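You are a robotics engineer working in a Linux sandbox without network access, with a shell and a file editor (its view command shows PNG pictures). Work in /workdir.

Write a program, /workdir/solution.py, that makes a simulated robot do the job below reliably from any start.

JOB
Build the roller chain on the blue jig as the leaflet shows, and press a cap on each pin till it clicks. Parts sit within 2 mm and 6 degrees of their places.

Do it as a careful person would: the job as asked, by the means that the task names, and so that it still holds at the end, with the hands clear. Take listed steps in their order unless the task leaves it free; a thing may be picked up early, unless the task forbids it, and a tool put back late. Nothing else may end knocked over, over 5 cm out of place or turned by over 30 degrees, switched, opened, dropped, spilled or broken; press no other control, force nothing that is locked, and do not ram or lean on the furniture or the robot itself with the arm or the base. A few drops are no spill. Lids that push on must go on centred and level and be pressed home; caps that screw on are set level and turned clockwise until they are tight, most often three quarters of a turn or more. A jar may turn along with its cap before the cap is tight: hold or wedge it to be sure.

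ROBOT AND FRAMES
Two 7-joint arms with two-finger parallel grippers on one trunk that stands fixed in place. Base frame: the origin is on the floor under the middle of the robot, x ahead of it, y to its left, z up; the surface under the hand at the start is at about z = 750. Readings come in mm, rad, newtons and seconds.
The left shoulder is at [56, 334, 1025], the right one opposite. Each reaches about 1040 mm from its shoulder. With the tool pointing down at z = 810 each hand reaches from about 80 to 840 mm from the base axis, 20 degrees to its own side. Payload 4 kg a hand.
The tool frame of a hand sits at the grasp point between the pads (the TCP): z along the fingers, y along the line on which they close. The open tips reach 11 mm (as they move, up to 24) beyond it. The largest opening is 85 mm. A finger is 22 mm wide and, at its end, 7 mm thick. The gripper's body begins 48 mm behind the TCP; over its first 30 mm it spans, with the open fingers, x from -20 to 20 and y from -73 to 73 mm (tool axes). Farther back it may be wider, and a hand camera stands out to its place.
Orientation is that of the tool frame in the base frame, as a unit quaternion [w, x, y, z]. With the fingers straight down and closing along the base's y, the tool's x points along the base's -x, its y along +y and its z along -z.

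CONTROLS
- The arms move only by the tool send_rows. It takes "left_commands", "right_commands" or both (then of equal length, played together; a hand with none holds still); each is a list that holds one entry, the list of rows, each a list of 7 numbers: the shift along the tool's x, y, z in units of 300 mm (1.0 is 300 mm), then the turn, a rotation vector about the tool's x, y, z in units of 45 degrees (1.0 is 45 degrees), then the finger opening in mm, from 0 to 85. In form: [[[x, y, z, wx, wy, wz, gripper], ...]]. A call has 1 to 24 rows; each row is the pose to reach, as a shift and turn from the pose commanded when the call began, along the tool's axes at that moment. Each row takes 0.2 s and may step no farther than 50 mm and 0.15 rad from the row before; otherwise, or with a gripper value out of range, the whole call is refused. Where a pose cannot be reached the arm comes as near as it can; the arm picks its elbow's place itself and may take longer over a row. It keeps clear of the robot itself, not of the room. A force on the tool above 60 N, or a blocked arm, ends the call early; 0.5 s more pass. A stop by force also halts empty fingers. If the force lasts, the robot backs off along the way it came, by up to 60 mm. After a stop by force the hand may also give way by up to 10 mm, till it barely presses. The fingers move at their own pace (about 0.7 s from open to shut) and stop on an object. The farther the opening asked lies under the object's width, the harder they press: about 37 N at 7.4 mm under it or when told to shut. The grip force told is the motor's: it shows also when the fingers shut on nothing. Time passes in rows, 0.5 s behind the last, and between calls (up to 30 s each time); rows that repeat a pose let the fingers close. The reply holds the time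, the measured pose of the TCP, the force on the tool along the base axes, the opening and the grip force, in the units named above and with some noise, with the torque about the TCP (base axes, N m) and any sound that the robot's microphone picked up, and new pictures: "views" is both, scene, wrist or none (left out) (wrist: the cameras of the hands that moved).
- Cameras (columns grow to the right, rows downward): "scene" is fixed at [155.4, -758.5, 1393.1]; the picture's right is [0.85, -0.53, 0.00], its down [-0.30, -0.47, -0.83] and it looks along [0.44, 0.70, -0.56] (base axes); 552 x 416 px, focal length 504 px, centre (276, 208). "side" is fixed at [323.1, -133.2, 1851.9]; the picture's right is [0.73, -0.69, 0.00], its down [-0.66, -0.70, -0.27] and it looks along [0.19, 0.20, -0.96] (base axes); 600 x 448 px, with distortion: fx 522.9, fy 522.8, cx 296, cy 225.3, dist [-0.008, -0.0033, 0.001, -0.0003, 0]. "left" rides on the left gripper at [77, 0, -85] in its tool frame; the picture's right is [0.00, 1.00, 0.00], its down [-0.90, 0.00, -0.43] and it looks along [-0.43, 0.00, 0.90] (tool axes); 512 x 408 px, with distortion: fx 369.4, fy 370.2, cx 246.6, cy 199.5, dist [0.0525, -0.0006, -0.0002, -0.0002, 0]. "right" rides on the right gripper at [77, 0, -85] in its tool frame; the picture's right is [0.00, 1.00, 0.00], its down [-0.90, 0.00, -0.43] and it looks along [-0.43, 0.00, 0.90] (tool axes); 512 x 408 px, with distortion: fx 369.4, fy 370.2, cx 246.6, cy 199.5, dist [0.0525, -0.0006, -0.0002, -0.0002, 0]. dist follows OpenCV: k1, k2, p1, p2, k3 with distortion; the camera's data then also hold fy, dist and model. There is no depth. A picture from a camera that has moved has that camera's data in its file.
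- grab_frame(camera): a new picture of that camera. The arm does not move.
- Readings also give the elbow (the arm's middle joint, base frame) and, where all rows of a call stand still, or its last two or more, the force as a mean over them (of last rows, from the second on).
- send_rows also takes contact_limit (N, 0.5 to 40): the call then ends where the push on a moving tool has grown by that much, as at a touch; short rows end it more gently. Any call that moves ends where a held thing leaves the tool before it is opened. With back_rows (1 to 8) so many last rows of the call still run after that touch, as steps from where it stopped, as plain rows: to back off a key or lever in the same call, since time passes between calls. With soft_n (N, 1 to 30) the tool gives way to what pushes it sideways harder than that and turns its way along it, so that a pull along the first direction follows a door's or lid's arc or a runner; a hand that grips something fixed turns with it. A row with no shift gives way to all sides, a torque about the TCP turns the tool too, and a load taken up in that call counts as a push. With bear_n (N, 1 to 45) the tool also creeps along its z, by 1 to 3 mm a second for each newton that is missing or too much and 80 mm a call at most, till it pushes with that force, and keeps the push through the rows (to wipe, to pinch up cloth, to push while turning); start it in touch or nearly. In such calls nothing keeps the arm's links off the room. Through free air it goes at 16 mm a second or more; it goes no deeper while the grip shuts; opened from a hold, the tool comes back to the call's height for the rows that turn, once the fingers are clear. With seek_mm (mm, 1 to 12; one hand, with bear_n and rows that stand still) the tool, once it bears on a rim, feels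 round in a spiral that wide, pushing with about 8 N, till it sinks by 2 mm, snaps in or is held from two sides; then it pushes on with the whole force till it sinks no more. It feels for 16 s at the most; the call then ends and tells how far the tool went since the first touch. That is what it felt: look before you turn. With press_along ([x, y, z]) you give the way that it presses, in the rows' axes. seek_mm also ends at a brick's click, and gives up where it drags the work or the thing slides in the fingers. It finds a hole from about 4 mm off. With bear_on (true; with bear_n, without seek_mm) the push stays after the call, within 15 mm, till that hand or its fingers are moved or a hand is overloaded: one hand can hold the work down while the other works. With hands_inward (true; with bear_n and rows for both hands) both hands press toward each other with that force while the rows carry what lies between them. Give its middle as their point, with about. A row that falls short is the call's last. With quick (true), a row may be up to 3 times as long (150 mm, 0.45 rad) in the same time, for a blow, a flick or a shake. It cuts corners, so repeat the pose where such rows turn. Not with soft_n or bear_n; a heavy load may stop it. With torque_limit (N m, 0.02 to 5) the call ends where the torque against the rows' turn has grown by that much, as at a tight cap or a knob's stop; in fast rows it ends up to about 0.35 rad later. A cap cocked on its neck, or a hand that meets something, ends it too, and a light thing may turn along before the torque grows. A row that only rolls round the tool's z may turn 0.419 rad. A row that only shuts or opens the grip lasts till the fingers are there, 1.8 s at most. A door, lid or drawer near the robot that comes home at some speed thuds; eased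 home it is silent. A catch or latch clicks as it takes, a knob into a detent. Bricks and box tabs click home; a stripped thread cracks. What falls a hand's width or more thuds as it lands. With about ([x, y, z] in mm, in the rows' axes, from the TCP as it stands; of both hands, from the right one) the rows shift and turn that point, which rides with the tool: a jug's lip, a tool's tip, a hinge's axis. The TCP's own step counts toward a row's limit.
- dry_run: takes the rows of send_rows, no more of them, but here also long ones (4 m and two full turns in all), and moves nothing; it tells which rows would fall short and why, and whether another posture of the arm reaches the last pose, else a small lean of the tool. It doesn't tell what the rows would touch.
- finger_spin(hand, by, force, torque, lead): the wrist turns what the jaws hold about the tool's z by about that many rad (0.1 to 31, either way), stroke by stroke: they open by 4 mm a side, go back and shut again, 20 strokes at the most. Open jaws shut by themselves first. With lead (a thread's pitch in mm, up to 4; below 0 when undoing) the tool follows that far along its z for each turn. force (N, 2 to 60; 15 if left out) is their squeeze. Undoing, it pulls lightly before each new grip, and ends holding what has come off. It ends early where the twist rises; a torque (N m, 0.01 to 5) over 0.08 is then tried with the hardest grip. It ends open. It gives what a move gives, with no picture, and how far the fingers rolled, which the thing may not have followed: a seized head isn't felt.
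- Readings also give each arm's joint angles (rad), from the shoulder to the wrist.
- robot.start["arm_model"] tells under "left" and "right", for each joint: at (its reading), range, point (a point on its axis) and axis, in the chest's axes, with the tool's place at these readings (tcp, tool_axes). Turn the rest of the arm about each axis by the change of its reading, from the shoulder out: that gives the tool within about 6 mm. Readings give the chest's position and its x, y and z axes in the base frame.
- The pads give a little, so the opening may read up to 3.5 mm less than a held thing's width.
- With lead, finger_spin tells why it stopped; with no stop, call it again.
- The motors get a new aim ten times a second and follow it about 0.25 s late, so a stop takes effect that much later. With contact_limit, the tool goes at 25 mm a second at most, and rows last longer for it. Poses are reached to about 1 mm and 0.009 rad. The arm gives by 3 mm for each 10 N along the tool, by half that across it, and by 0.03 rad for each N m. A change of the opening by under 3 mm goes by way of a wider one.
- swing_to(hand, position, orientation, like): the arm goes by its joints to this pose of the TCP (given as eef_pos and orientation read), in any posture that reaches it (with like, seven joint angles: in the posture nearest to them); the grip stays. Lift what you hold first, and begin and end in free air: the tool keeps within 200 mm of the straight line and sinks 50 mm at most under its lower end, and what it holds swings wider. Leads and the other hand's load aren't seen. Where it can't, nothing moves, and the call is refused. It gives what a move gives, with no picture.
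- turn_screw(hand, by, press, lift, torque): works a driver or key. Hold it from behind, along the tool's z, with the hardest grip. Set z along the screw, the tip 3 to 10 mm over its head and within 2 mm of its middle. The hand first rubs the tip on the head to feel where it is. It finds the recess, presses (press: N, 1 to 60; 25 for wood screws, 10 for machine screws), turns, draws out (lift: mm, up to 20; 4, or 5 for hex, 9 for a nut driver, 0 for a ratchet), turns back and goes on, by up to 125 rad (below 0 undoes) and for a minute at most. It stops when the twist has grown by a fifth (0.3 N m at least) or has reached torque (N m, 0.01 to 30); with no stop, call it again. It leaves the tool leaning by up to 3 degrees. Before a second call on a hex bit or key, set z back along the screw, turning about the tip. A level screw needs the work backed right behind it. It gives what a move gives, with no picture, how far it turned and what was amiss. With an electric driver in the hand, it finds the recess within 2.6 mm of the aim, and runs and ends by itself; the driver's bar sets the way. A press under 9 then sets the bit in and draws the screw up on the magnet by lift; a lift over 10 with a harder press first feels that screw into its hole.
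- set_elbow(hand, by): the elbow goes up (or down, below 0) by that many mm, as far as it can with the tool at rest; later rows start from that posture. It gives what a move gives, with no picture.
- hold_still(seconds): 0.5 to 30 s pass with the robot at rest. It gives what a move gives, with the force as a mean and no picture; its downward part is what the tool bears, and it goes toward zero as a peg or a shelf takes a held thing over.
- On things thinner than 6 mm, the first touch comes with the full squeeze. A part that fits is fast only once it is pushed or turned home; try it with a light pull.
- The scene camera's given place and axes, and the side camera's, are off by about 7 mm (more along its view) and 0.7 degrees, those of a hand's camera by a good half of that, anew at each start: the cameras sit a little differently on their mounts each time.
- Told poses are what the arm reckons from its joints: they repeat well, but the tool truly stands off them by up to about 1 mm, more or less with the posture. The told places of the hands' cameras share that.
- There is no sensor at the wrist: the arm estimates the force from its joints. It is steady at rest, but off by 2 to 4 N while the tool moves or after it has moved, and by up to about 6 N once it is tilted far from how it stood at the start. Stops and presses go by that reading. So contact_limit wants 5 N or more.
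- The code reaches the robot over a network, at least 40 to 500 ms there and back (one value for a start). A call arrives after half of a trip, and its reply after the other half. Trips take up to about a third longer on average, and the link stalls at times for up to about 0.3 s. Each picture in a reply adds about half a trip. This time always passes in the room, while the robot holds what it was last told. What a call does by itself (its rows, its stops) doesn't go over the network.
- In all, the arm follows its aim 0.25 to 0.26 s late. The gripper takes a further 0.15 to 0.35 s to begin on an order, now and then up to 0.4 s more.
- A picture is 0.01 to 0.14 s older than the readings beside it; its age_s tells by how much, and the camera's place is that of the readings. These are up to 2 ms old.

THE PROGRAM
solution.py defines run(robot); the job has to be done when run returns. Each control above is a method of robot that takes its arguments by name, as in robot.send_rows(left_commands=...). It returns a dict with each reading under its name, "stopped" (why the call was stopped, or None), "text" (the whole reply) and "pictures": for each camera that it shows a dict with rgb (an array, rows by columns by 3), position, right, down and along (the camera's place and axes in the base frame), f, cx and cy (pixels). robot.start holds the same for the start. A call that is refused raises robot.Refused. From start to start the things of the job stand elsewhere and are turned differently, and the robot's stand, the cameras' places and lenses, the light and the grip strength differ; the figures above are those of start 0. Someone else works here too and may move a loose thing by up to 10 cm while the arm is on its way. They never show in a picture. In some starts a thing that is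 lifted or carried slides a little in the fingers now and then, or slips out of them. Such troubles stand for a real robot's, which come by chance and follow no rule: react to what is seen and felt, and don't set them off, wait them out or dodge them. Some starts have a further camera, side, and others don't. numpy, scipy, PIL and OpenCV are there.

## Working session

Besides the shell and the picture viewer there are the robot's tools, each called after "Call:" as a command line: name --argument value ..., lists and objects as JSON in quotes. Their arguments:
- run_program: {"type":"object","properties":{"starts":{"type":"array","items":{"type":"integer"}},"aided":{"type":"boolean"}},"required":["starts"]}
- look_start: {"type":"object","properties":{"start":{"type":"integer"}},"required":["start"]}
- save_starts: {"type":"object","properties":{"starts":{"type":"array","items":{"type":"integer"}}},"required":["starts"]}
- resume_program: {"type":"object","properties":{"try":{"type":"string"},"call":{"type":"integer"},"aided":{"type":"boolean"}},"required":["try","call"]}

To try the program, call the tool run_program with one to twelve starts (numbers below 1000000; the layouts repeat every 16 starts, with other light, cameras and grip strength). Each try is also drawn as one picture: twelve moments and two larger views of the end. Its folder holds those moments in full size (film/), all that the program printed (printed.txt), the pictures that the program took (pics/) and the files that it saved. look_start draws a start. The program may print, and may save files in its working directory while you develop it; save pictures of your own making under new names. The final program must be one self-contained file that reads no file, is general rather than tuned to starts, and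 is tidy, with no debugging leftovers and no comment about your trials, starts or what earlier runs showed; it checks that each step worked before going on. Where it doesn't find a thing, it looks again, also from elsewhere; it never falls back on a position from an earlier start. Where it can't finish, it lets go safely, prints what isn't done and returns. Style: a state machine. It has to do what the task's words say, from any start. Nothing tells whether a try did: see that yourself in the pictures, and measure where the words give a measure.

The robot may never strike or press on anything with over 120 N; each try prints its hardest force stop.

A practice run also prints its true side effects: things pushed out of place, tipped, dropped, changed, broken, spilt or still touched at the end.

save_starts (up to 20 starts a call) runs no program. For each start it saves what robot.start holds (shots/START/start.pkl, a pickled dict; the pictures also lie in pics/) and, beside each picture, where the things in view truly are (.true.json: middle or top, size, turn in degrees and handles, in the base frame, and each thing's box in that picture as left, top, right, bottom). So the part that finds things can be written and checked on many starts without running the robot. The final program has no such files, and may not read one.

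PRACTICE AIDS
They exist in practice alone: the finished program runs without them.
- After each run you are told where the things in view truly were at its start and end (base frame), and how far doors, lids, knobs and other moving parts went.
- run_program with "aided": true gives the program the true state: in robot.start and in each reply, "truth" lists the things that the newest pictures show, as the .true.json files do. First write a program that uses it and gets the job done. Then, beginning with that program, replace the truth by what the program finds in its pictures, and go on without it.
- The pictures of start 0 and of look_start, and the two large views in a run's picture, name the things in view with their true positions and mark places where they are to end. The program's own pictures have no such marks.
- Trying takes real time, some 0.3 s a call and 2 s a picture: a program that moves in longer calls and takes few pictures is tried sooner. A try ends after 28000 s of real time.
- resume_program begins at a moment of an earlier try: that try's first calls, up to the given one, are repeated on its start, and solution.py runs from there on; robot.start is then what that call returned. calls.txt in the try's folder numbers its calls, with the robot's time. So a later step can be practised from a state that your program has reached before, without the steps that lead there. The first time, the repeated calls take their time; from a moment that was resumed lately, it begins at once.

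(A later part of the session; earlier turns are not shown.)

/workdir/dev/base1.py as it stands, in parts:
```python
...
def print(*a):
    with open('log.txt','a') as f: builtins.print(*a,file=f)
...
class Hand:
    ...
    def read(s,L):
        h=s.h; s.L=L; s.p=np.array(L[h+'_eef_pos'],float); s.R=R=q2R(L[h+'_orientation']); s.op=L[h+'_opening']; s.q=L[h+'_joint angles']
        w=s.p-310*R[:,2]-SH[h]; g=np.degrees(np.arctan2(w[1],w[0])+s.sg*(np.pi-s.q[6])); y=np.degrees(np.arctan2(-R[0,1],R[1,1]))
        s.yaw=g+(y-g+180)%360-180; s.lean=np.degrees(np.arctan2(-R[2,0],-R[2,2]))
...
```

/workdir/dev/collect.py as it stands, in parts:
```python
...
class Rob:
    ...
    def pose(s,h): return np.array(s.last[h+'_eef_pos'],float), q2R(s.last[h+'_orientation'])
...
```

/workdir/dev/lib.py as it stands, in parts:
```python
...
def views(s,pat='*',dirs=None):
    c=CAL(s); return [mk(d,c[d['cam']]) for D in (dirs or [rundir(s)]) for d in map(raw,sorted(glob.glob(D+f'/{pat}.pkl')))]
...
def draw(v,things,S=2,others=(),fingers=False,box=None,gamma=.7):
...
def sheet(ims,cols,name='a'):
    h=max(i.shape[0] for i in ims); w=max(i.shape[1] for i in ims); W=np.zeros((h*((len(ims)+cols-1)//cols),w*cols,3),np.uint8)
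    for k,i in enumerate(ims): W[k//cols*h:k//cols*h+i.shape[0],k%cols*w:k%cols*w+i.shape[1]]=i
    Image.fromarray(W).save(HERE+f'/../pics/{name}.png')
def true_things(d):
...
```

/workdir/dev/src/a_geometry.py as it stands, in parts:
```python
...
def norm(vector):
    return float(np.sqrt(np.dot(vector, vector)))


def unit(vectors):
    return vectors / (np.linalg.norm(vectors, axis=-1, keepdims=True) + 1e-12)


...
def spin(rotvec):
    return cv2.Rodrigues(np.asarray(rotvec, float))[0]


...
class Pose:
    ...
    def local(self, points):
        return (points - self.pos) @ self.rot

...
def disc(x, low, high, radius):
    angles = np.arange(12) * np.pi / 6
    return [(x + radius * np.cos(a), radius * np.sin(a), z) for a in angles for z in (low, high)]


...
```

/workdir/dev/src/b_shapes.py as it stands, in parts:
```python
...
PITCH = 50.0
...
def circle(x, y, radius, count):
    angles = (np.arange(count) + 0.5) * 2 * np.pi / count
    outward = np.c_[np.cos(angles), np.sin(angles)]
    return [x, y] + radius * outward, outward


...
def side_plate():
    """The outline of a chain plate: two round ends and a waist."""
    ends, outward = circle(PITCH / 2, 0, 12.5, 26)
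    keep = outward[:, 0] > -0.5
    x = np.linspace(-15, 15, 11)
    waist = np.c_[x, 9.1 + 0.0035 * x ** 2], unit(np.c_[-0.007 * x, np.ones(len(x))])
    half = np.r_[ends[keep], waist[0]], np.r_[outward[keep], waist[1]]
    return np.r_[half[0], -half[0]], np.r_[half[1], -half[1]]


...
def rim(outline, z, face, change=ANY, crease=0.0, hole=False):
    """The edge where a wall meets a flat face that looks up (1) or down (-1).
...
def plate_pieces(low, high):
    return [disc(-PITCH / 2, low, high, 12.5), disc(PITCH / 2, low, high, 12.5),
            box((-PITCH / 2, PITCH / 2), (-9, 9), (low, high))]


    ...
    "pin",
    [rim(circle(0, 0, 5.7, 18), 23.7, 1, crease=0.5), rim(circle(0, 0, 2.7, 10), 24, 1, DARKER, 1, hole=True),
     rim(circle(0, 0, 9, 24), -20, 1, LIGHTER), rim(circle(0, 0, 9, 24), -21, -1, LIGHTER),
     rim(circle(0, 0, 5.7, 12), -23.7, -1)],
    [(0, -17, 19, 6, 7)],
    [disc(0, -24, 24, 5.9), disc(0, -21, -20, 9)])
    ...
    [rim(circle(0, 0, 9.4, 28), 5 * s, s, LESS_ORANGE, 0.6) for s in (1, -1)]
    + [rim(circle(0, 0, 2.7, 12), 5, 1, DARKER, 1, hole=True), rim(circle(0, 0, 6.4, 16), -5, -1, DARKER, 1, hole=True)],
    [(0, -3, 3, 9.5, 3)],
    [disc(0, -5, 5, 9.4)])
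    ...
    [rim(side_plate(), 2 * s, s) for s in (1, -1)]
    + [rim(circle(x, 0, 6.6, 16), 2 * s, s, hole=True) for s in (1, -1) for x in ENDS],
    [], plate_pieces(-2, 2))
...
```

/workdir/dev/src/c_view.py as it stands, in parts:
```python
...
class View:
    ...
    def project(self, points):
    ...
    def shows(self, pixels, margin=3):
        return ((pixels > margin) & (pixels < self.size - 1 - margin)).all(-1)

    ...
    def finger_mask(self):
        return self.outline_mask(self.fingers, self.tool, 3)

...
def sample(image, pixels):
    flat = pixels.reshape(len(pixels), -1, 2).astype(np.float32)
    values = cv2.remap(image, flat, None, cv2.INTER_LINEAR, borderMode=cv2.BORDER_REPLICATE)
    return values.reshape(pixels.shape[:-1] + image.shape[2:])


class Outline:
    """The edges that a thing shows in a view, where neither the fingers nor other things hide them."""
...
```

```bash
cd /workdir; cat dev/src/c_view.py; cat dev/lib.py; cat dev/base1.py
```

```text
# ---------------------------------------------------------------- pictures, and fitting shapes to them

class View:
    """A picture from a hand's camera, with the hand as it stood then."""

    def __init__(self, picture, tool, opening, mount):
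        self.rgb, self.tool, self.camera = picture["rgb"], tool, tool @ mount
        self.fingers = finger_solids(round(opening))
        self.focal = np.array([picture["f"], picture.get("fy", picture["f"])])
        self.centre = np.array([picture["cx"], picture["cy"]])
        self.distortion = np.array(picture.get("dist", np.zeros(5)), float)
        self.size = np.array(self.rgb.shape[1::-1])

    def project(self, points):
        local = self.camera.local(points)
        flat = np.clip(local[..., :2] / np.maximum(local[..., 2:], 1.0), -3, 3)
        x, y = flat[..., 0], flat[..., 1]
        r2 = np.minimum(x * x + y * y, 1.0)
        k1, k2, p1, p2, k3 = self.distortion
        radial = 1 + r2 * (k1 + r2 * (k2 + r2 * k3))
        return self.centre + self.focal * np.stack([x * radial + 2 * p1 * x * y + p2 * (r2 + 2 * x * x),
                                                    y * radial + 2 * p2 * x * y + p1 * (r2 + 2 * y * y)], -1)

    def locate(self, pixels, height):
        """Where the rays through these pixels come down to that height."""
        matrix = np.r_[np.c_[np.diag(self.focal), self.centre], [Z]]
        flat = cv2.undistortPoints(np.array(pixels, float).reshape(-1, 1, 2), matrix, self.distortion)[:, 0]
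        rays = np.c_[flat, np.ones(len(flat))] @ self.camera.rot.T
        return self.camera.pos + rays * ((height - self.camera.pos[2]) / np.minimum(rays[:, 2:], -0.05))

    def shows(self, pixels, margin=3):
        return ((pixels > margin) & (pixels < self.size - 1 - margin)).all(-1)

    def scale(self, point):
        """Pixels to a mm at that point."""
        return self.focal[0] / max(self.camera.local(point)[2], 30.0)

    def outline_mask(self, solids, pose, grow=0):
        mask = np.zeros(self.rgb.shape[:2], np.uint8)
        for piece in solids.pieces:
            hull = cv2.convexHull(self.project(pose(piece)).round().astype(np.int32))
            cv2.fillConvexPoly(mask, hull, 1)
            if grow:
                cv2.polylines(mask, [hull], True, 1, 2 * grow)
        return mask > 0

    @cached_property
    def finger_mask(self):
        return self.outline_mask(self.fingers, self.tool, 3)

    @cached_property
    def tone(self):
        """The smoothed picture's colours as multiples of the grey table's."""
        image = cv2.GaussianBlur(self.rgb.astype(np.float32), (0, 0), 0.7)
        some = image[::4, ::4][~self.finger_mask[::4, ::4]] + 1
        greyness = some.min(1) / some.max(1)
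        table = some[greyness >= min(0.8, np.quantile(greyness, 0.8))]
        level = np.median(table.mean(1))
        return image / (level * np.median(table / table.mean(1, keepdims=True), axis=0)).astype(np.float32)

    @cached_property
    def light(self):
        """The picture with its shadows lifted, for finding edges."""
        return 100 * (self.tone + 0.04) ** 0.6

    @cached_property
    def blue(self):
        red, _, blue = cv2.split(self.tone)
        return (blue - red > 0.1 + 0.1 * blue) & ~self.finger_mask


def sample(image, pixels):
    flat = pixels.reshape(len(pixels), -1, 2).astype(np.float32)
    values = cv2.remap(image, flat, None, cv2.INTER_LINEAR, borderMode=cv2.BORDER_REPLICATE)
    return values.reshape(pixels.shape[:-1] + image.shape[2:])


class Outline:
    """The edges that a thing shows in a view, where neither the fingers nor other things hide them."""

    def __init__(self, view, thing, others=()):
        eye, pose = view.camera.pos, thing.pose
        points, tangents, normals, changes, weights = thing.shape.edges(pose.local(eye))
        points, tangents, normals = pose(points), tangents @ pose.rot.T, normals @ pose.rot.T
        pixels = view.project(points)
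        along = unit(view.project(points + 0.2 * tangents) - pixels)
        across = along[:, ::-1] * [1, -1]
        across *= np.sign((across * (view.project(points + 0.2 * normals) - pixels)).sum(1, keepdims=True) + 1e-9)
        probes = points + 0.3 * normals
        shown = view.shows(pixels) & ~view.fingers.blocks(view.tool.local(probes), view.tool.local(eye))
        sight = unit(pose.pos - eye)
        for other in others:
            offset = other.pose.pos - eye
            aside = norm(offset - sight * (offset @ sight))
            if other is not thing and aside < thing.shape.solids.radius + other.shape.solids.radius:
                shown &= ~other.shape.solids.blocks(other.pose.local(probes), other.pose.local(eye))
        self.view, self.share = view, weights[shown].sum() / (weights.sum() + 1e-9)
        self.points, self.pixels, self.along, self.across, self.changes, self.weights = (
            column[shown] for column in (points, pixels, along, across, changes, weights))

    def edge_offsets(self, window):
        """For each point: how many pixels outward the best edge within the window lies, and its strength."""
        steps = np.arange(-window - 1, window + 1.1, 0.5)
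        grid = (self.pixels[:, None, None] + steps[:, None, None] * self.across[:, None, None]
                + np.array([-1.0, 0.0, 1.0])[:, None] * self.along[:, None, None])
        patch = sample(self.view.light, grid)
        profile = patch.mean(2)
        change = profile[:, 2:] - profile[:, :-2]
        slope, expected = np.linalg.norm(change, axis=-1), (change[:, 1:-1] * self.changes[:, None]).sum(-1) >= 0
        askew = np.linalg.norm(patch[:, 2:-2, 2] - patch[:, 2:-2, 0], axis=-1) / 2
        before, here, after, steps = slope[:, :-2], slope[:, 1:-1], slope[:, 2:], steps[2:-2]
        strength = np.where(expected & (here >= before) & (here > after), np.maximum(here - askew, 0), 0)
        best = np.arange(len(here)), (np.sqrt(strength) * np.exp(-0.5 * (steps / window) ** 2)).argmax(1)
        vertex = 0.25 * (before - after) / np.minimum(before - 2 * here + after, -1e-6)
        return steps[best[1]] + np.clip(vertex[best], -0.25, 0.25), strength[best]

    def equations(self, origin, window):
        """How each edge point moves with a twist about origin, how far it should move, and its weight."""
        offsets, strength = self.edge_offsets(window)
        moved = self.view.project(self.points[:, None] + 0.1 * np.eye(3)) - self.pixels[:, None]
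        shift = (moved * self.across[:, None]).sum(-1) / 0.1
        weights = self.weights * strength ** 2 / (strength ** 2 + 3.0 ** 2)
        return np.c_[shift, np.cross(self.points - origin, shift)], offsets, weights

    def agreement(self):
        """From 0 to 1: how much of the outline lies on clear edges of the picture."""
        if len(self.points) < 8:
            return 0.0
        offsets, strength = self.edge_offsets(2)
        tolerance = 0.55 + 0.15 * self.view.scale(self.points.mean(0))
        votes = strength / (strength + 2.0) * np.exp(-0.5 * (offsets / tolerance) ** 2)
        return float(votes @ self.weights / self.weights.sum())


def stiffness(shifts, turns, axes=np.eye(3)):
    """The weight of a prior that allows these shifts (mm) and turns (degrees) along and about the axes."""
    frame = np.kron(np.eye(2), axes)
    return frame @ np.diag(np.r_[shifts, DEG * np.array(turns)] ** -2.0) @ frame.T


def fit(views, things, prior, windows, others=(), anchor=None):
    """Moves the things, as one body, onto the edges in the views. Returns the weight of the result."""
    anchor, weight = anchor or things[0].pose, prior
    for window in windows:
        body = things[0].pose
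        outlines = [Outline(view, thing, [*things, *others]) for view in views for thing in things]
        rows = [outline.equations(body.pos, window) for outline in outlines if len(outline.points)]
        if not rows:
            break
        jacobian, offsets, weights = map(np.concatenate, zip(*rows))
        drift, twist = body.twist_from(anchor), np.zeros(6)
        for spread in np.geomspace(window, 0.2 + 0.15 * window, 5):
            robust = weights / (1 + ((offsets - jacobian @ twist) / spread) ** 2) / 0.7 ** 2
            weight = (jacobian.T * robust) @ jacobian + prior
            twist = np.linalg.solve(weight, (jacobian.T * robust) @ offsets - prior @ drift)
        change = body.nudged(twist) @ body.inverse()
        for thing in things:
            thing.pose = change @ thing.pose
    return weight


# ---------------------------------------------------------------- the jig, and calibrating the cameras on it

def rough_jig(views):
    """The jig as the blue patch of its size in the views, or None."""
    votes = np.zeros((550, 800), np.uint8)
    for view in views:
        pixels = np.argwhere(cv2.morphologyEx(view.blue.astype(np.uint8), cv2.MORPH_OPEN, np.ones((5, 5))))
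        if len(pixels):
            cells = (view.locate(pixels[:, ::-1], JIG_TOP - 3)[:, :2] / 2 + [0, 400]).astype(int)
            votes[tuple(cells[((cells >= 0) & (cells < votes.shape)).all(1)].T)] = 1
    count, labels = cv2.connectedComponents(cv2.morphologyEx(votes, cv2.MORPH_CLOSE, np.ones((5, 5))))
    for label in range(1, count):
        middle, sides, angle = cv2.minAreaRect((np.argwhere(labels == label) * 2 - [0, 800]).astype(np.float32))
        if 310 < max(sides) < 380 and 55 < min(sides) < 110:
            yaw = (angle * DEG + (sides[0] < sides[1]) * np.pi / 2) % np.pi
            return Thing(JIG, Pose([*middle, JIG_TOP], spin(yaw * Z)))
    return None


def sight_jig(view, guess):
    """The jig's pose in the camera's frame and the weight of that measure, or None where it shows badly."""
    jig = Thing(JIG, guess)
    if Outline(view, jig).share < 0.3:
        return None
    photo, view.light = view.light, cv2.GaussianBlur(view.blue * np.float32(-50), (0, 0), 1.5)[..., None].repeat(3, 2)
    fit([view], [jig], stiffness([10, 10, 10], [0.5, 0.5, 2]), (30, 20, 10, 5))
    view.light = photo
    weight = fit([view], [jig], stiffness([10, 10, 10], [1, 1, 2]), (4, 3, 2, 2))
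    if Outline(view, jig).agreement() < 0.45:
        return None
    arm_error = np.linalg.inv(stiffness([0.7, 0.7, 0.7], [0.12, 0.12, 0.12]))
    return view.camera.inverse() @ jig.pose, np.linalg.cholesky(np.linalg.inv(np.linalg.inv(weight) + arm_error)).T


def calibrate(views_by_hand, mounts, jig):
    """The cameras' true mounts and the jig's pose, which together explain all views of the jig."""
    sightings = [(hand, view.tool, *seen) for hand, views in enumerate(views_by_hand) for view in views
                 for seen in [sight_jig(view, jig.pose)] if seen]
    looseness = np.r_[np.tile([5, 5, 8, 0.01, 0.01, 0.01], 2), 50, 50, 0.2]

    def unpack(x):
        return ([mount @ Pose().nudged(x[6 * k:6 * k + 6]) for k, mount in enumerate(mounts)],
                jig.pose.nudged(np.r_[x[12:14], 0, 0, 0, x[14]]))

    def residuals(x):
        cameras, pose = unpack(x)
        return np.concatenate([root @ (tool @ cameras[hand] @ seen).twist_from(pose)
                               for hand, tool, seen, root in sightings] + [x / looseness])

    solution = least_squares(residuals, np.zeros(15), x_scale=looseness, loss="soft_l1", f_scale=2)
    return *unpack(solution.x), [sum(hand == k for hand, *_ in sightings) for k in range(2)]


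import glob,pickle,sys,os,time,json
HERE=os.path.dirname(os.path.abspath(__file__))
for _f in sorted(glob.glob(HERE+'/src/[a-z]_*.py')): exec(compile(open(_f).read(),_f,'exec'))
from PIL import Image
np.set_printoptions(suppress=True,precision=2,linewidth=200)
def rundir(s): return glob.glob(HERE+f'/../runs/00[67]_start{s}')[0]
def told(d):
    u,_,vt=np.linalg.svd(np.array([d['right'],d['down'],d['along']],float).T); return Pose(d['position'],u@vt)
def raw(f):
    d=pickle.load(open(f,'rb')); d['file']=f; d['tool']=Pose(*d[d['cam']+'_pose']); d['op']=d[d['cam']+'_opening']; return d
def mk(d,mount):
    v=View(d,d['tool'],max(d['op'],0),mount); v.d=d; return v
def CAL(s): return {h:Pose(*m) for h,m in pickle.load(open(HERE+'/cal.pk','rb'))[s].items()}
def views(s,pat='*',dirs=None):
    c=CAL(s); return [mk(d,c[d['cam']]) for D in (dirs or [rundir(s)]) for d in map(raw,sorted(glob.glob(D+f'/{pat}.pkl')))]
KIND={'chain pin':PIN,'roller link':LINK,'retaining cap':CAP,'outer plate':PLATE}
def draw(v,things,S=2,others=(),fingers=False,box=None,gamma=.7):
    im=cv2.resize((255*(v.rgb/255.)**gamma).astype(np.uint8),None,fx=S,fy=S,interpolation=cv2.INTER_CUBIC)
    for t in things:
        for a in (Outline(v,t,[*things,*others]).pixels+.5)*S-.5: cv2.circle(im,(int(a[0]*8),int(a[1]*8)),9,(0,255,0),-1,cv2.LINE_AA,3)
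    if fingers:
        for p in v.fingers.pieces: cv2.polylines(im,[cv2.convexHull(((v.project(v.tool(p))+.5)*S).astype(np.int32))],True,(255,255,0),1)
    if box:
        c=np.clip((v.project(things[0].pose.pos)*S).astype(int),box,[im.shape[1]-box,im.shape[0]-box]); im=im[c[1]-box:c[1]+box,c[0]-box:c[0]+box]
    return im
def sheet(ims,cols,name='a'):
    h=max(i.shape[0] for i in ims); w=max(i.shape[1] for i in ims); W=np.zeros((h*((len(ims)+cols-1)//cols),w*cols,3),np.uint8)
    for k,i in enumerate(ims): W[k//cols*h:k//cols*h+i.shape[0],k%cols*w:k%cols*w+i.shape[1]]=i
    Image.fromarray(W).save(HERE+f'/../pics/{name}.png')
def true_things(d):
    out=[]
    for t in d['truth'] or []:
        if t['name'] in KIND:
            sh=KIND[t['name']]; p=np.array(t['centre'],float); T=Thing(sh,Pose(p,spin(t['yaw']*DEG*Z))); T.tilt=t['tilt']; T.raw=t
            if sh is LINK and not t['tilt'] and p[2]==765: T.pose.pos[2]=765.3
            out.append(T)
    return out
import numpy as np, pickle, builtins
def print(*a):
    with open('log.txt','a') as f: builtins.print(*a,file=f)
from scipy.spatial.transform import Rotation as Rot
np.set_printoptions(suppress=True,precision=2,linewidth=200)
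DOWN=np.diag([-1.,1,-1])
def rot(v): return Rot.from_rotvec(v).as_matrix()
def q2R(q): return Rot.from_quat([q[1],q[2],q[3],q[0]]).as_matrix()
def tool(yaw=0,lean=0): return rot([0,0,np.radians(yaw)])@rot([0,-np.radians(lean),0])@DOWN
SH={'left':np.array([60.,335,1025]),'right':np.array([60.,-335,1025])}
def tip(w): return 11+np.sqrt(57.5**2-(37-(85.4-w)/2)**2)-44
N=[0]
class Hand:
    def __init__(s,robot,h):
        s.r=robot; s.h=h; s.sg=1 if h=='left' else -1; s.read(robot.start); s.grip=85. if s.op>80 else s.op
        if robot.start[h+'_finger_force']>3: s.grip=0
    def read(s,L):
        h=s.h; s.L=L; s.p=np.array(L[h+'_eef_pos'],float); s.R=R=q2R(L[h+'_orientation']); s.op=L[h+'_opening']; s.q=L[h+'_joint angles']
        w=s.p-310*R[:,2]-SH[h]; g=np.degrees(np.arctan2(w[1],w[0])+s.sg*(np.pi-s.q[6])); y=np.degrees(np.arctan2(-R[0,1],R[1,1]))
        s.yaw=g+(y-g+180)%360-180; s.lean=np.degrees(np.arctan2(-R[2,0],-R[2,2]))
    def go(s,p=None,yaw=None,lean=None,grip=None,step=45,hold=0,name=None,d=None,**kw):
        p=s.p if p is None else np.array(p,float)
        if d is not None: p=p+d
        keep=yaw is None and lean is None
        yaw=s.yaw if yaw is None else yaw; lean=s.lean if lean is None else lean
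        if grip is not None: s.grip=grip
        n=max(1,int(np.ceil(max(np.linalg.norm(p-s.p)/step,np.hypot(yaw-s.yaw,lean-s.lean)/7.5))))
        path=[(s.p+(p-s.p)*k/n,s.R if keep else tool(s.yaw+(yaw-s.yaw)*k/n,s.lean+(lean-s.lean)*k/n)) for k in list(range(1,n+1))+[n]*hold]
        p0,R0=s.p,s.R
        for a in range(0,len(path),24):
            rows=[list(map(float,[*(R0.T@(q-p0)/300),*(Rot.from_matrix(R0.T@R).as_rotvec()/(np.pi/4)),s.grip])) for q,R in path[a:a+24]]
            p0,R0=path[a:a+24][-1]
            if name and a+24>=len(path): kw['views']='wrist'
            L=s.r.send_rows(**{s.h+'_commands':[rows]},**kw); s.read(L); N[0]+=1
            if L['stopped'] or 'out of reach' in L['text']: break
        s.say(p)
        if name and L.get('pictures'): s.save(L,name)
        return L
    def save(s,L,name):
        d=dict(L['pictures'][s.h]); d[s.h+'_pose']=(s.p,s.R); d[s.h+'_opening']=s.op; d['truth']=L.get('truth'); d['cam']=s.h
        pickle.dump(d,open(f'{N[0]:03d}_{s.h}_{name}.pkl','wb'))
        print('   pic',name,'cam',(np.array(d['position'])-s.p)@s.R,[(t['name'][:7],t['centre'],t['yaw'],t['tilt']) for t in d['truth'] or [] if np.hypot(*(np.array(t['centre'][:2])-s.p[:2]))<32])
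    def say(s,p):
        L=s.L; h=s.h
        extra=[l for l in L['text'].split('\n') if not l.startswith(('t:','left_','right_','chest','left joints','right joints','truth'))]
        print(f"{N[0]} t={L['t']} {h} {s.p} {s.yaw:.1f} {s.lean:.1f} err {np.round(s.p-p,1)} F {L[h+'_contact_force']} op {s.op} gf {L[h+'_finger_force']} stop {L['stopped']} {extra or ''}")
def reach(h,p,yaw,lean): return np.linalg.norm(np.array(p)-310*tool(yaw,lean)[:,2]-SH[h])
PARK={'left':([400,470,1000],90,0,85),'right':([400,-470,1000],-90,0,85)}
```

```bash
cd /workdir; cat tr.py; cat dev/e2.py; cat dev/t6.py; cat dev/t_cal.py; cat dev/lg.sh; ls runs; ls runs/006_start1 | head -100; python3 tr.py 0 1 2 3
```

```text
import json,glob,sys,pickle
def truth(s):
    out={}
    for f in sorted(glob.glob(f'shots/{s}/pics/*.true.json')):
        for t in json.load(open(f))['things']:
            out[(t['name'],tuple(t['centre']))]=t
    return sorted(out.values(),key=lambda t:(t['name'],t['centre'][1]))
if __name__=='__main__':
  for s in sys.argv[1:]:
    st=pickle.load(open(f'shots/{s}/start.pkl','rb'))
    print('START',s,list(st['pictures']),st['left_eef_pos'],st['right_eef_pos'],st['chest position'])
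    by={}
    for t in truth(s):
        by.setdefault(t['name'],[]).append(f"({t['centre'][0]:.0f},{t['centre'][1]:.0f},{t['centre'][2]:.0f}|{t['yaw']:.0f}"+(f" TILT{t['tilt']}" if t['tilt'] else '')+')')
    for k,v in by.items(): print('  ',k,' '.join(v))
def still(H,t=1):
    H.read(H.r.hold_still(seconds=t)); N[0]+=1; H.say(H.p)
def run(robot):
    L,R=Hand(robot,'left'),Hand(robot,'right')
    L.go(grip=36); L.go(d=[0,0,40],name='capleft'); L.go(grip=0)
    L.go([639.6,85.5,848],170,0,name='over')
    for f in(10,15,20,25,30,35,40):
        r=L.go(d=[0,0,-30],step=3,contact_limit=f,name='press'); L.go(d=[0,0,847-L.p[2]])
        if 'click' in r['text']: break
    L.go(d=[0,0,20],grip=36); L.go([639.6,85.5,831],170,0); L.go(grip=0); L.go(d=[0,0,12],name='pull'); L.go(d=[0,0,-12],contact_limit=6); L.go(grip=36); L.go(d=[0,0,40])
from lib import *
from collections import defaultdict
G=defaultdict(list); ims=[]; PV=defaultdict(list)
for s in (0,1,3,5,6,7,8,9,13,15):
  for name in('pin','cap','plate','link'):
    for n,v in enumerate(views(s,'*_'+name)):
        T=[t for t in true_things(v.d) if t.shape.name==name]
        if not T: continue
        t=min(T,key=lambda t:norm(t.pose.pos[:2]-v.tool.pos[:2]))
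        if t.tilt: continue
        p0=t.pose
        fit([v],[t],stiffness([2,2,.5],[.2,.2,2]),(5,4,3,2,2)); o=Outline(v,t); off,st=o.edge_offsets(3); L=t.pose.local(o.points); eye=t.pose.local(v.camera.pos)
        PV[name].append(np.r_[t.pose.pos-p0.pos,o.agreement()])
        if s==0 and n<2: ims.append(draw(v,[t],S=4 if name in('plate','link') else 7,box=380)[::2,::2] if 0 else draw(v,[t],S=2.2 if name in('plate','link') else 4,box=190))
        for p,f,k,ch in zip(L,off,st,o.changes):
            if k<2: continue
            if name in('pin','cap'): r=np.hypot(*p[:2]); g=(round(r,1),round(p[2],1) if abs(p[2])>(19.5 if name=='pin' else 4) else 0,bool(p[:2]@eye[:2]>0))
            else:
                r=np.hypot(abs(p[0])-25,p[1]); near=bool((p[:2]-[25*np.sign(p[0]),0])@(eye[:2]-p[:2])>0)
                g=('hole',round(p[2],1),near) if r<8 else ('out',round(p[2],1),round(abs(p[0])/ (1 if abs(p[0])<24 else 100)))
            G[name,g].append((f/v.scale(t.pose.pos),k))
for k in sorted(G,key=str): a=np.array(G[k]); len(a)>15 and print(k,len(a),np.percentile(a[:,0],[25,50,75]),np.median(a[:,1]).round(1))
for k in PV: print(k,np.mean(PV[k],0),np.std(PV[k],0),np.min(PV[k],0)[3])
sheet(ims,4)
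V=views(0,'0[01]*_left_fing')+views(0,'015*')+views(0,'000*')
sheet([draw(v,[],S=1.5,fingers=True,gamma=.45)[300:] for v in V],2,'b')
from lib import *
out={}
for s in range(16):
    if s==10: continue
    ds=[raw(f) for f in sorted(glob.glob(rundir(s)+'/*.pkl')) if f.endswith(('survey.pkl','jig.pkl'))]
    t0=time.time()
    M=[(lambda d:d['tool'].inverse()@told(d))(next(d for d in ds if d['cam']==h)) for h in('left','right')]
    V=[[mk(d,M[k]) for d in ds if d['cam']==h] for k,h in enumerate(('left','right'))]
    jig=rough_jig([v for l in V for v in l if 'survey' in v.d['file']])
    m,p,n=calibrate(V,M,jig)
    print(s,n,'jig',p.pos[:2],np.degrees(rotvec_of(p.rot)[2]).round(2),'rough',p.pos[:2]-jig.pose.pos[:2],[ (m[k].twist_from(M[k])*[1,1,1,1e3,1e3,1e3]).round(1) for k in(0,1)],round(time.time()-t0,1))
    out[s]={'left':(m[0].pos,m[0].rot),'right':(m[1].pos,m[1].rot),'jig':(p.pos,p.rot)}
    E=[]
    for k in(0,1):
        for v in V[k]:
            v.camera=v.tool@m[k]; j=Thing(JIG,p)
            if Outline(v,j).share<.3: continue
            fit([v],[j],stiffness([2,2,2],[.15,.15,.15]),(4,3,2,2)); E.append(np.r_[j.pose.pos-p.pos,Outline(v,j).agreement()])
    E=np.array(E); print('    rms',np.sqrt((E[:,:3]**2).mean(0)),'agree',E[:,3].min().round(2),E[:,3].mean().round(2))
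pickle.dump(out,open('cal.pk','wb'))
#!/bin/bash
sed -E 's/ (left|right) \[/ [/;s/stop None//;s/cam \[[^]]*\]//;s/stop stopped in row ([0-9]+) \((left|right) hand\): the force on the tool changed[^[]*/CONTACT /;s/"stopped in row [0-9]+ \((left|right) hand\): the force on the tool changed[^"]*"//' $1 | cut -c1-${2:-300}
002_start1
003_start0
004_start0
005_start0
005_start1
005_start2
005_start3
006_start0
006_start1
006_start2
006_start3
007_start10
007_start11
007_start12
007_start13
007_start14
007_start15
007_start4
007_start5
007_start6
007_start7
007_start8
007_start9
008_start0
009_start0
010_start0
011_start0
000_left_survey.pkl
001_right_survey.pkl
002_left_survey.pkl
003_right_survey.pkl
004_left_survey.pkl
005_right_survey.pkl
006_left_survey.pkl
007_right_survey.pkl
008_left_fing.pkl
009_right_fing.pkl
010_left_fing.pkl
011_right_fing.pkl
012_left_jig.pkl
013_left_jig.pkl
014_left_jig.pkl
015_left_low.pkl
016_left_touch.pkl
017_left_pin.pkl
018_left_link.pkl
019_left_link.pkl
020_left_link.pkl
021_left_pin.pkl
022_left_pin.pkl
023_right_jig.pkl
024_right_jig.pkl
025_right_jig.pkl
026_right_low.pkl
027_right_touch.pkl
028_right_cap.pkl
029_right_plate.pkl
030_right_cap.pkl
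031_right_plate.pkl
032_right_plate.pkl
033_right_plate.pkl
034_right_cap.pkl
035_right_cap.pkl
036_right_pin.pkl
calls.txt
film
film.png
log.pk
log.txt
pics
printed.txt
solution.py
START 0 ['scene', 'right', 'left', 'side'] [453.7, 299.3, 1097.1] [444.9, -114.3, 1062.7] [0.1, 0.0, 1025.0]
   chain pin (774,9,774|-17) (797,142,774|79) (717,266,774|118) (544,379,774|-107)
   outer plate (666,-354,770|10) (657,-301,770|10) (647,-248,770|10) (637,-195,770|10)
   pin stand (600,310,763|-90)
   retaining cap (593,-445,755|119) (529,-300,755|-139) (724,162,755|-104) (720,218,755|159)
   roller link (736,-174,765|78) (749,76,765|-99) (425,152,765|74)
START 1 ['scene', 'right', 'left', 'side'] [439.9, 135.2, 1073.1] [460.4, -289.4, 1027.6] [0.0, -0.1, 1024.7]
   chain pin (716,-124,757|100 TILT93) (664,-72,786|-141) (806,243,774|-179) (733,326,774|-42)
   outer plate (626,-470,770|-6) (632,-416,770|-6) (638,-363,770|-6) (644,-309,770|-6)
   plate rest (635,-389,759|-96)
   retaining cap (510,-526,755|-107) (719,-451,755|-106) (772,-281,755|-68) (492,-231,755|42)
   roller link (498,-24,765|15) (839,156,765|-132) (680,161,765|103)
START 2 ['scene', 'right', 'left', 'side'] [436.0, 146.3, 1098.9] [416.9, -194.3, 1070.1] [-0.1, 0.1, 1024.7]
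   chain pin (403,-108,774|-137) (429,170,774|-145) (520,208,788|-43) (535,354,774|-43)
   outer plate (550,-417,770|-25) (573,-368,770|-25) (596,-319,770|-25) (619,-271,770|-25)
   pin stand (502,221,763|-88)
   retaining cap (621,-500,755|-155) (481,-433,755|129) (611,-176,755|31) (468,-154,755|15)
   roller link (417,-26,765|167) (574,132,765|90) (663,211,765|136)
START 3 ['scene', 'right', 'left', 'side'] [538.4, 72.6, 1042.1] [457.0, -293.9, 1061.2] [0.1, -0.1, 1024.9]
   chain pin (652,-1,774|-53) (540,80,774|70) (623,157,774|-70) (493,342,774|176)
   outer plate (716,-430,770|33) (687,-385,770|33) (658,-339,770|33) (629,-294,770|33)
   pin stand (550,210,763|-90)
   retaining cap (534,-481,755|-117) (428,-310,755|-108) (563,-286,755|14) (751,1,755|67)
   roller link (666,-185,765|127) (487,-120,765|76) (425,-23,765|-67)
```

View /workdir/start0/pics/000_side.png

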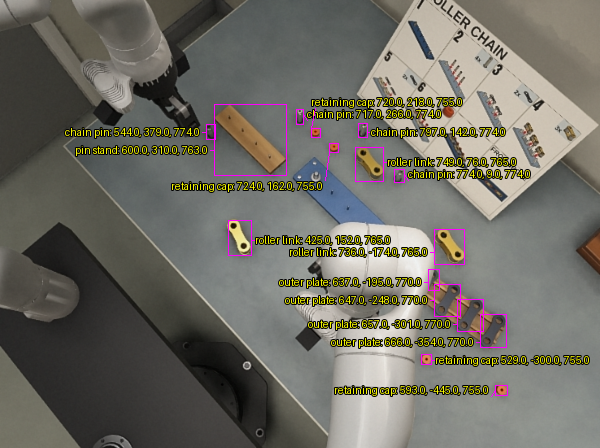

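```bash
cd /workdir/dev; python3 - <<'E'
import re
p='src/b_shapes.py'; s=open(p).read()
s=s.replace("circle(PITCH / 2, 0, 12.5, 26)","circle(PITCH / 2, 0, 12.9, 26)")
s=s.replace("9.1 + 0.0035 * x ** 2], unit(np.c_[-0.007 * x","9.9 + 0.004 * x ** 2], unit(np.c_[-0.008 * x")
s=s.replace("low, high, 12.5), disc(PITCH / 2, low, high, 12.5)","low, high, 12.9), disc(PITCH / 2, low, high, 12.9)").replace("(-9, 9), (low, high)","(-9.8, 9.8), (low, high)")
s=s.replace("rim(circle(x, 0, 6.6, 16), 2 * s","rim(circle(x, 0, 6.75, 16), 2 * s")
s=s.replace("circle(0, 0, 2.7, 12)","circle(0, 0, 2.45, 12)").replace("(0, -3, 3, 9.5, 3)","(0, -3, 3, 9.3, 3)")
s=s.replace("rim(circle(0, 0, 5.7, 18), 23.7","rim(circle(0, 0, 5.4, 18), 23.9").replace("circle(0, 0, 2.7, 10)","circle(0, 0, 2.45, 10)").replace("circle(0, 0, 9, 24)","circle(0, 0, 9.1, 24)").replace("(0, -17, 19, 6, 7)","(0, -17, 19, 5.95, 7)")
open(p,'w').write(s)
E
python3 t6.py; python3 - <<'E'
import sys; sys.path.insert(0,'/workdir/dev')
from lib import *
V=views(1,'*survey')
sheet([draw(v,[],S=1,gamma=.8) for v in V],4,'b')
E
```

```text
('cap', (np.float64(2.4), np.float64(5.0), False)) 140 [-0.1  -0.02  0.05] 38.7
('cap', (np.float64(2.4), np.float64(5.0), True)) 143 [-0.05  0.03  0.08] 42.9
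('cap', (np.float64(2.5), np.float64(5.0), False)) 100 [-0.07 -0.01  0.16] 38.8
('cap', (np.float64(2.5), np.float64(5.0), True)) 97 [-0.05  0.02  0.08] 43.7
('cap', (np.float64(9.3), 0, True)) 240 [-0.4  -0.15  0.01] 12.3
('cap', (np.float64(9.4), np.float64(-5.0), True)) 512 [-0.17 -0.05  0.02] 13.1
('cap', (np.float64(9.4), np.float64(5.0), False)) 560 [-0.08 -0.02  0.02] 13.0
('cap', (np.float64(9.4), np.float64(5.0), True)) 560 [-0.13 -0.02  0.09] 21.2
('link', ('hole', np.float64(15.3), False)) 503 [-0.09  0.06  0.51] 37.1
('link', ('hole', np.float64(15.3), True)) 454 [-0.29 -0.16 -0.06] 49.6
('link', ('out', np.float64(-11.3), 0)) 197 [0.06 0.21 0.35] 19.7
('link', ('out', np.float64(-15.3), 0)) 288 [-0.3  -0.05  0.18] 20.8
('link', ('out', np.float64(-15.3), 19)) 40 [0.19 0.32 0.5 ] 14.3
('link', ('out', np.float64(-15.3), 22)) 55 [-0.3  -0.1  -0.01] 32.2
('link', ('out', np.float64(11.3), 0)) 286 [-0.59 -0.37  0.03] 29.5
('link', ('out', np.float64(11.3), 15)) 29 [-0.34 -0.19  0.03] 19.1
('link', ('out', np.float64(11.3), 19)) 58 [0.12 0.2  0.27] 20.9
('link', ('out', np.float64(11.3), 22)) 55 [-0.24 -0.19 -0.12] 26.7
('link', ('out', np.float64(15.3), 0)) 592 [0.04 0.11 0.2 ] 24.5
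('link', ('out', np.float64(15.3), 12)) 109 [-0.22 -0.1   0.21] 29.3
('link', ('out', np.float64(15.3), 15)) 90 [-0.02  0.06  0.16] 29.5
('link', ('out', np.float64(15.3), 19)) 60 [0.34 0.43 0.49] 23.4
('link', ('out', np.float64(15.3), 22)) 63 [0.13 0.2  0.28] 28.9
('link', ('out', np.float64(15.3), 3)) 110 [-0.01  0.06  0.16] 40.0
('link', ('out', np.float64(15.3), 6)) 112 [-0.13 -0.    0.11] 35.6
('link', ('out', np.float64(15.3), 9)) 111 [-0.17 -0.04  0.47] 33.7
('pin', (np.float64(2.4), np.float64(24.0), False)) 107 [-0.12  0.05  0.34] 47.7
('pin', (np.float64(2.4), np.float64(24.0), True)) 123 [-0.17 -0.05  0.03] 57.1
('pin', (np.float64(2.5), np.float64(24.0), False)) 88 [-0.16  0.    0.25] 49.1
('pin', (np.float64(2.5), np.float64(24.0), True)) 72 [-0.24 -0.1  -0.03] 64.1
('pin', (np.float64(5.4), np.float64(23.9), False)) 349 [-0.18 -0.09 -0.02] 27.7
('pin', (np.float64(5.4), np.float64(23.9), True)) 349 [-0.24 -0.14 -0.  ] 30.0
('pin', (np.float64(5.9), 0, True)) 321 [-0.51 -0.04  0.08] 8.1
('pin', (np.float64(6.0), 0, True)) 164 [-0.6  -0.06  0.04] 8.0
('pin', (np.float64(9.1), np.float64(-20.0), False)) 228 [0.   0.05 0.1 ] 12.9
('pin', (np.float64(9.1), np.float64(-20.0), True)) 40 [0.   0.03 0.11] 15.8
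('pin', (np.float64(9.1), np.float64(-21.0), True)) 422 [-0.15 -0.05  0.03] 13.3
('plate', ('hole', np.float64(2.0), True)) 634 [-0.54 -0.26  0.21] 13.4
('plate', ('out', np.float64(-2.0), 0)) 427 [-0.4  -0.14  0.15] 11.5
('plate', ('out', np.float64(-2.0), 12)) 21 [-0.04  0.    0.06] 17.4
('plate', ('out', np.float64(-2.0), 15)) 39 [0.01 0.09 0.16] 9.9
('plate', ('out', np.float64(-2.0), 19)) 78 [0.32 0.43 0.54] 9.0
('plate', ('out', np.float64(-2.0), 22)) 80 [0.05 0.11 0.17] 10.8
('plate', ('out', np.float64(2.0), 0)) 755 [-0.08 -0.02  0.06] 17.5
('plate', ('out', np.float64(2.0), 12)) 137 [-0.33 -0.24 -0.13] 5.9
('plate', ('out', np.float64(2.0), 15)) 108 [-0.16 -0.06  0.13] 8.3
('plate', ('out', np.float64(2.0), 19)) 80 [0.12 0.19 0.25] 10.7
('plate', ('out', np.float64(2.0), 22)) 80 [0.12 0.18 0.26] 15.8
('plate', ('out', np.float64(2.0), 3)) 153 [-0.14 -0.04  0.03] 5.2
('plate', ('out', np.float64(2.0), 6)) 159 [-0.18 -0.1  -0.02] 8.2
('plate', ('out', np.float64(2.0), 9)) 159 [-0.22 -0.07  0.01] 17.9
pin [-0.57  0.12 -0.13  0.74] [0.59 0.4  0.09 0.05] 0.591799507939824
cap [-0.54  0.1  -0.08  0.82] [0.63 0.66 0.09 0.04] 0.6780934473840492
plate [-0.56 -0.08 -0.35  0.69] [0.46 0.6  0.23 0.03] 0.6394141829771364
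link [-0.36  0.13  0.05  0.75] [0.55 0.5  0.4  0.06] 0.6337954363808012
```

View /workdir/pics/b.png

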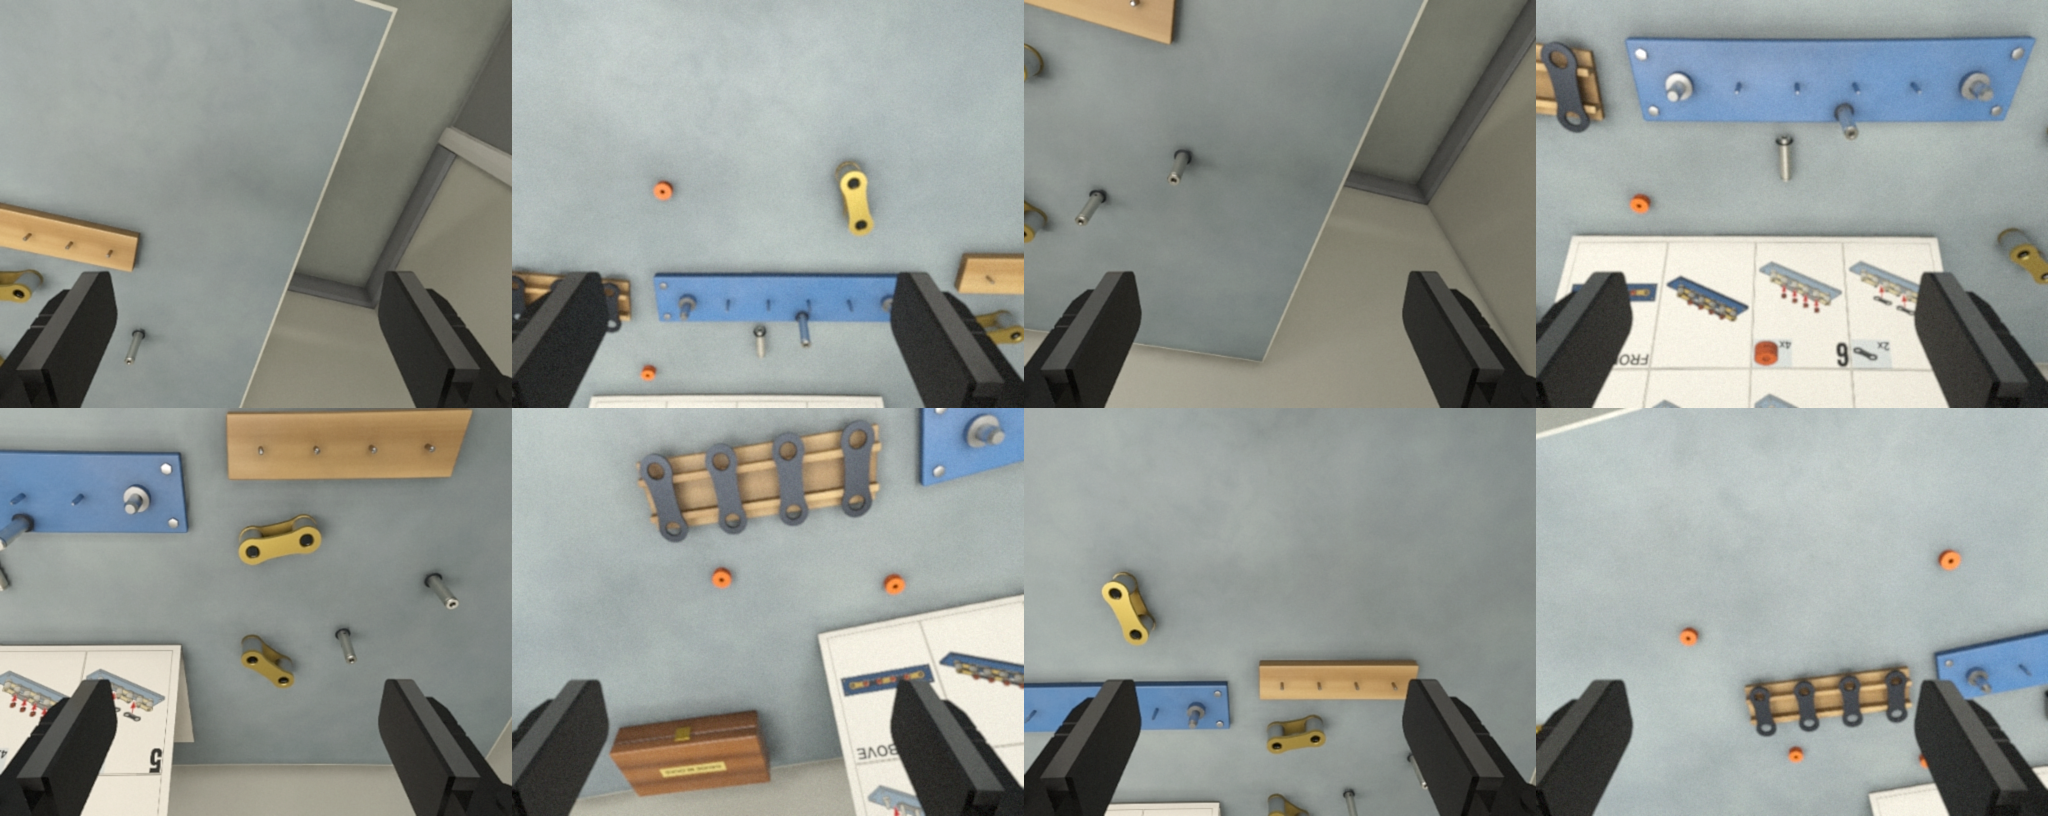

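View /workdir/pics/a.png

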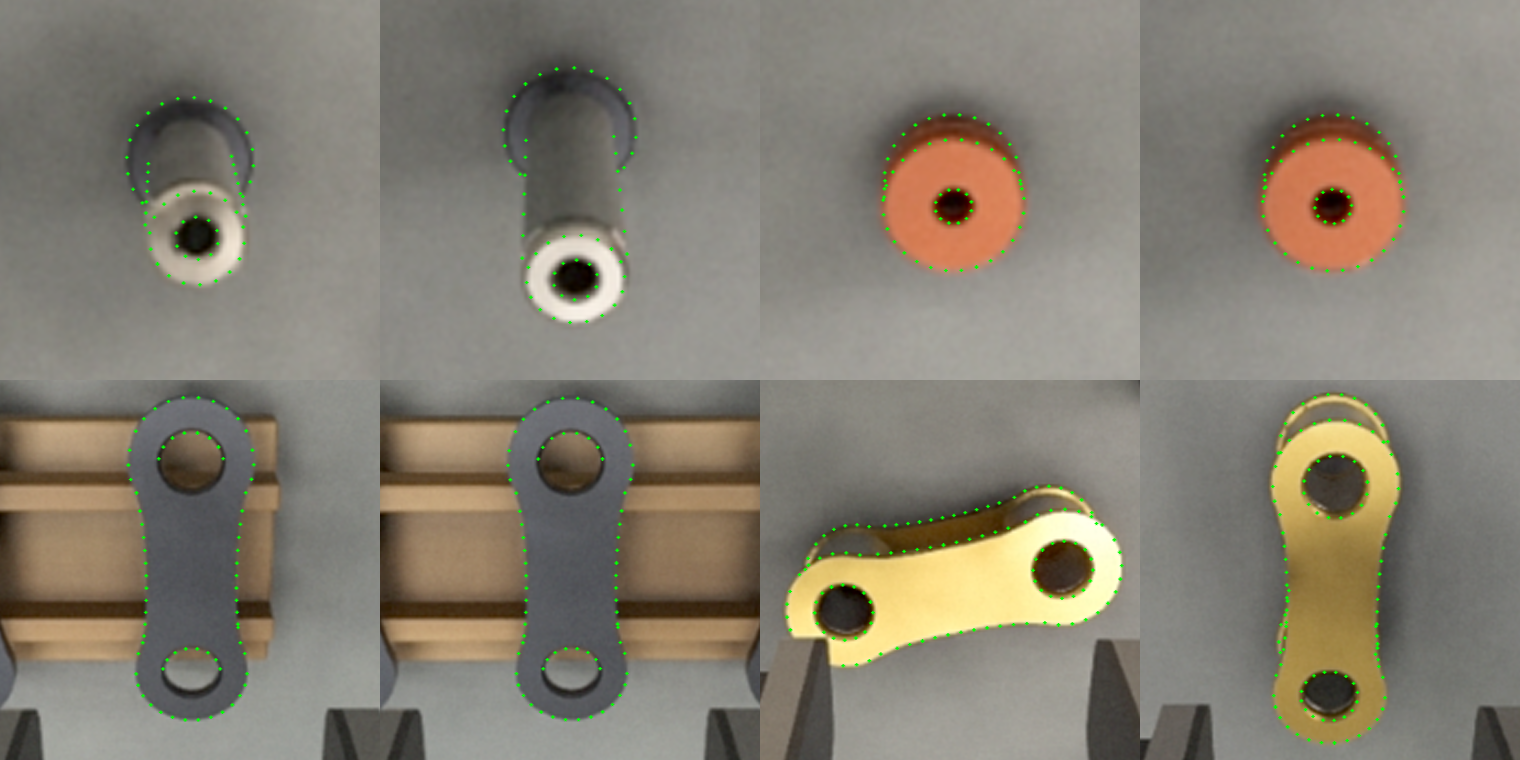

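```bash
cd /workdir/dev; cat > t7.py <<'E'
from lib import *
from collections import defaultdict
G=defaultdict(list)
for s in range(16):
  if s==10: continue
  for v in views(s):
    if any(k in v.d['file'] for k in('fing','touch')): continue
    for t in true_things(v.d):
        if t.tilt: continue
        o=Outline(v,t)
        if o.share<.95: continue
        P={'cap':np.c_[circle(0,0,6,8)[0],[5]*8],'link':[(x,y,15.3) for x in(-12,0,12) for y in(-4,4)],'plate':[(x,y,2) for x in(-12,0,12) for y in(-4,4)],'pin':np.c_[circle(0,0,4,8)[0],[24]*8]}[t.shape.name]
        G[t.shape.name].append(np.median(sample(v.tone,v.project(t.pose(P))[None])[0],0))
    for t in v.d['truth']:
        if t['name'] in('pin stand','plate rest'):
            p=Pose(t['centre'],spin(t['yaw']*DEG*Z)); px=v.project(p([(x,y,0) for x in(-55,0,55) for y in(-8,8)]))
            if v.shows(px).all() and not v.finger_mask[px[:,1].astype(int),px[:,0].astype(int)].any(): G[t['name']].append(np.median(sample(v.tone,px[None])[0],0))
for k,a in G.items():
    a=np.array(a); r,g,b=a.T
    print(k,len(a))
    for n,f in(('mean',a.mean(1)),('ln r/g',np.log(r/g)),('ln g/b',np.log(g/b)),('hue',np.degrees(np.arctan2(np.log(g/b),np.log(r/g))))): print('    ',n,np.percentile(f,[0,2,25,50,75,98,100]))
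print([t for t in views(1,'007*')[0].d['truth'] if t['name'] in('pin stand','plate rest')],[t for t in views(1,'006*')[0].d['truth'] if t['name'] in('pin stand','plate rest')])
# top-down mosaics
ims=[]
for s in (0,2,5,9,12,14):
    gx,gy=np.meshgrid(np.arange(1100,150,-2.),np.arange(700,-800,-2.),indexing='ij'); P=np.stack([gx,gy,gx*0+750],-1)
    acc=np.zeros(gx.shape+(3,)); best=np.zeros(gx.shape)
    for v in views(s,'*survey'):
        px=v.project(P); ok=v.shows(px)&(sample(v.finger_mask.astype(np.float32),px)<.1)&(v.camera.local(P)[...,2]>0); w=ok/np.linalg.norm(P-v.camera.pos,axis=-1)
        m=w>best; acc[m]=sample(v.tone,px)[m]; best[m]=w[m]
    ims.append(np.clip(acc*140,0,255).astype(np.uint8))
sheet(ims,2)
E
python3 t7.py
```

```text
pin 274
     mean [0.35 0.55 0.81 1.1  1.53 2.37 2.76]
     ln r/g [-0.01  0.04  0.07  0.08  0.09  0.11  0.14]
     ln g/b [-0.05 -0.02  0.06  0.08  0.1   0.15  0.17]
     hue [-103.26  -19.67   34.66   44.11   53.92   61.65   77.04]
cap 324
     mean [0.63 0.78 0.92 0.99 1.06 1.2  1.3 ]
     ln r/g [0.31 0.54 0.68 0.75 0.81 0.92 0.94]
     ln g/b [0.31 0.4  0.57 0.76 0.9  1.12 1.18]
     hue [27.7  32.75 38.82 45.29 48.93 53.49 56.25]
pin stand 15
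     mean [0.75 0.77 0.96 1.05 1.07 1.14 1.16]
     ln r/g [0.25 0.26 0.32 0.34 0.34 0.35 0.35]
     ln g/b [0.32 0.34 0.44 0.46 0.47 0.49 0.49]
     hue [51.62 51.94 53.24 53.88 54.61 55.54 55.6 ]
plate 288
     mean [0.2  0.24 0.4  0.55 0.65 0.86 0.93]
     ln r/g [-0.06 -0.04 -0.02 -0.01 -0.    0.02  0.02]
     ln g/b [-0.17 -0.15 -0.12 -0.12 -0.1  -0.07 -0.04]
     hue [-119.39 -108.76 -100.54  -97.22  -91.86  -78.61  -61.21]
link 158
     mean [0.62 0.68 0.8  0.93 1.31 2.19 2.46]
     ln r/g [-0.01  0.06  0.22  0.26  0.27  0.3   0.31]
     ln g/b [0.   0.04 0.74 0.83 0.87 0.92 0.95]
     hue [ 4.45 34.44 72.17 72.81 73.4  79.16 92.97]
plate rest 55
     mean [0.65 0.68 0.79 0.82 0.85 0.93 0.95]
     ln r/g [0.25 0.25 0.26 0.28 0.3  0.33 0.35]
     ln g/b [0.24 0.25 0.28 0.31 0.36 0.45 0.49]
     hue [42.95 44.06 46.16 48.45 51.03 54.72 56.11]
[{'name': 'pin stand', 'centre': [600.0, 210.0, 763.0], 'size': [190.0, 50.0, 26.0], 'yaw': -90.0, 'tilt': 0, 'foot_top_z': [750.0, 776.0]}] [{'name': 'pin stand', 'centre': [600.0, 210.0, 763.0], 'size': [190.0, 50.0, 26.0], 'yaw': -90.0, 'tilt': 0, 'foot_top_z': [750.0, 776.0]}]
```

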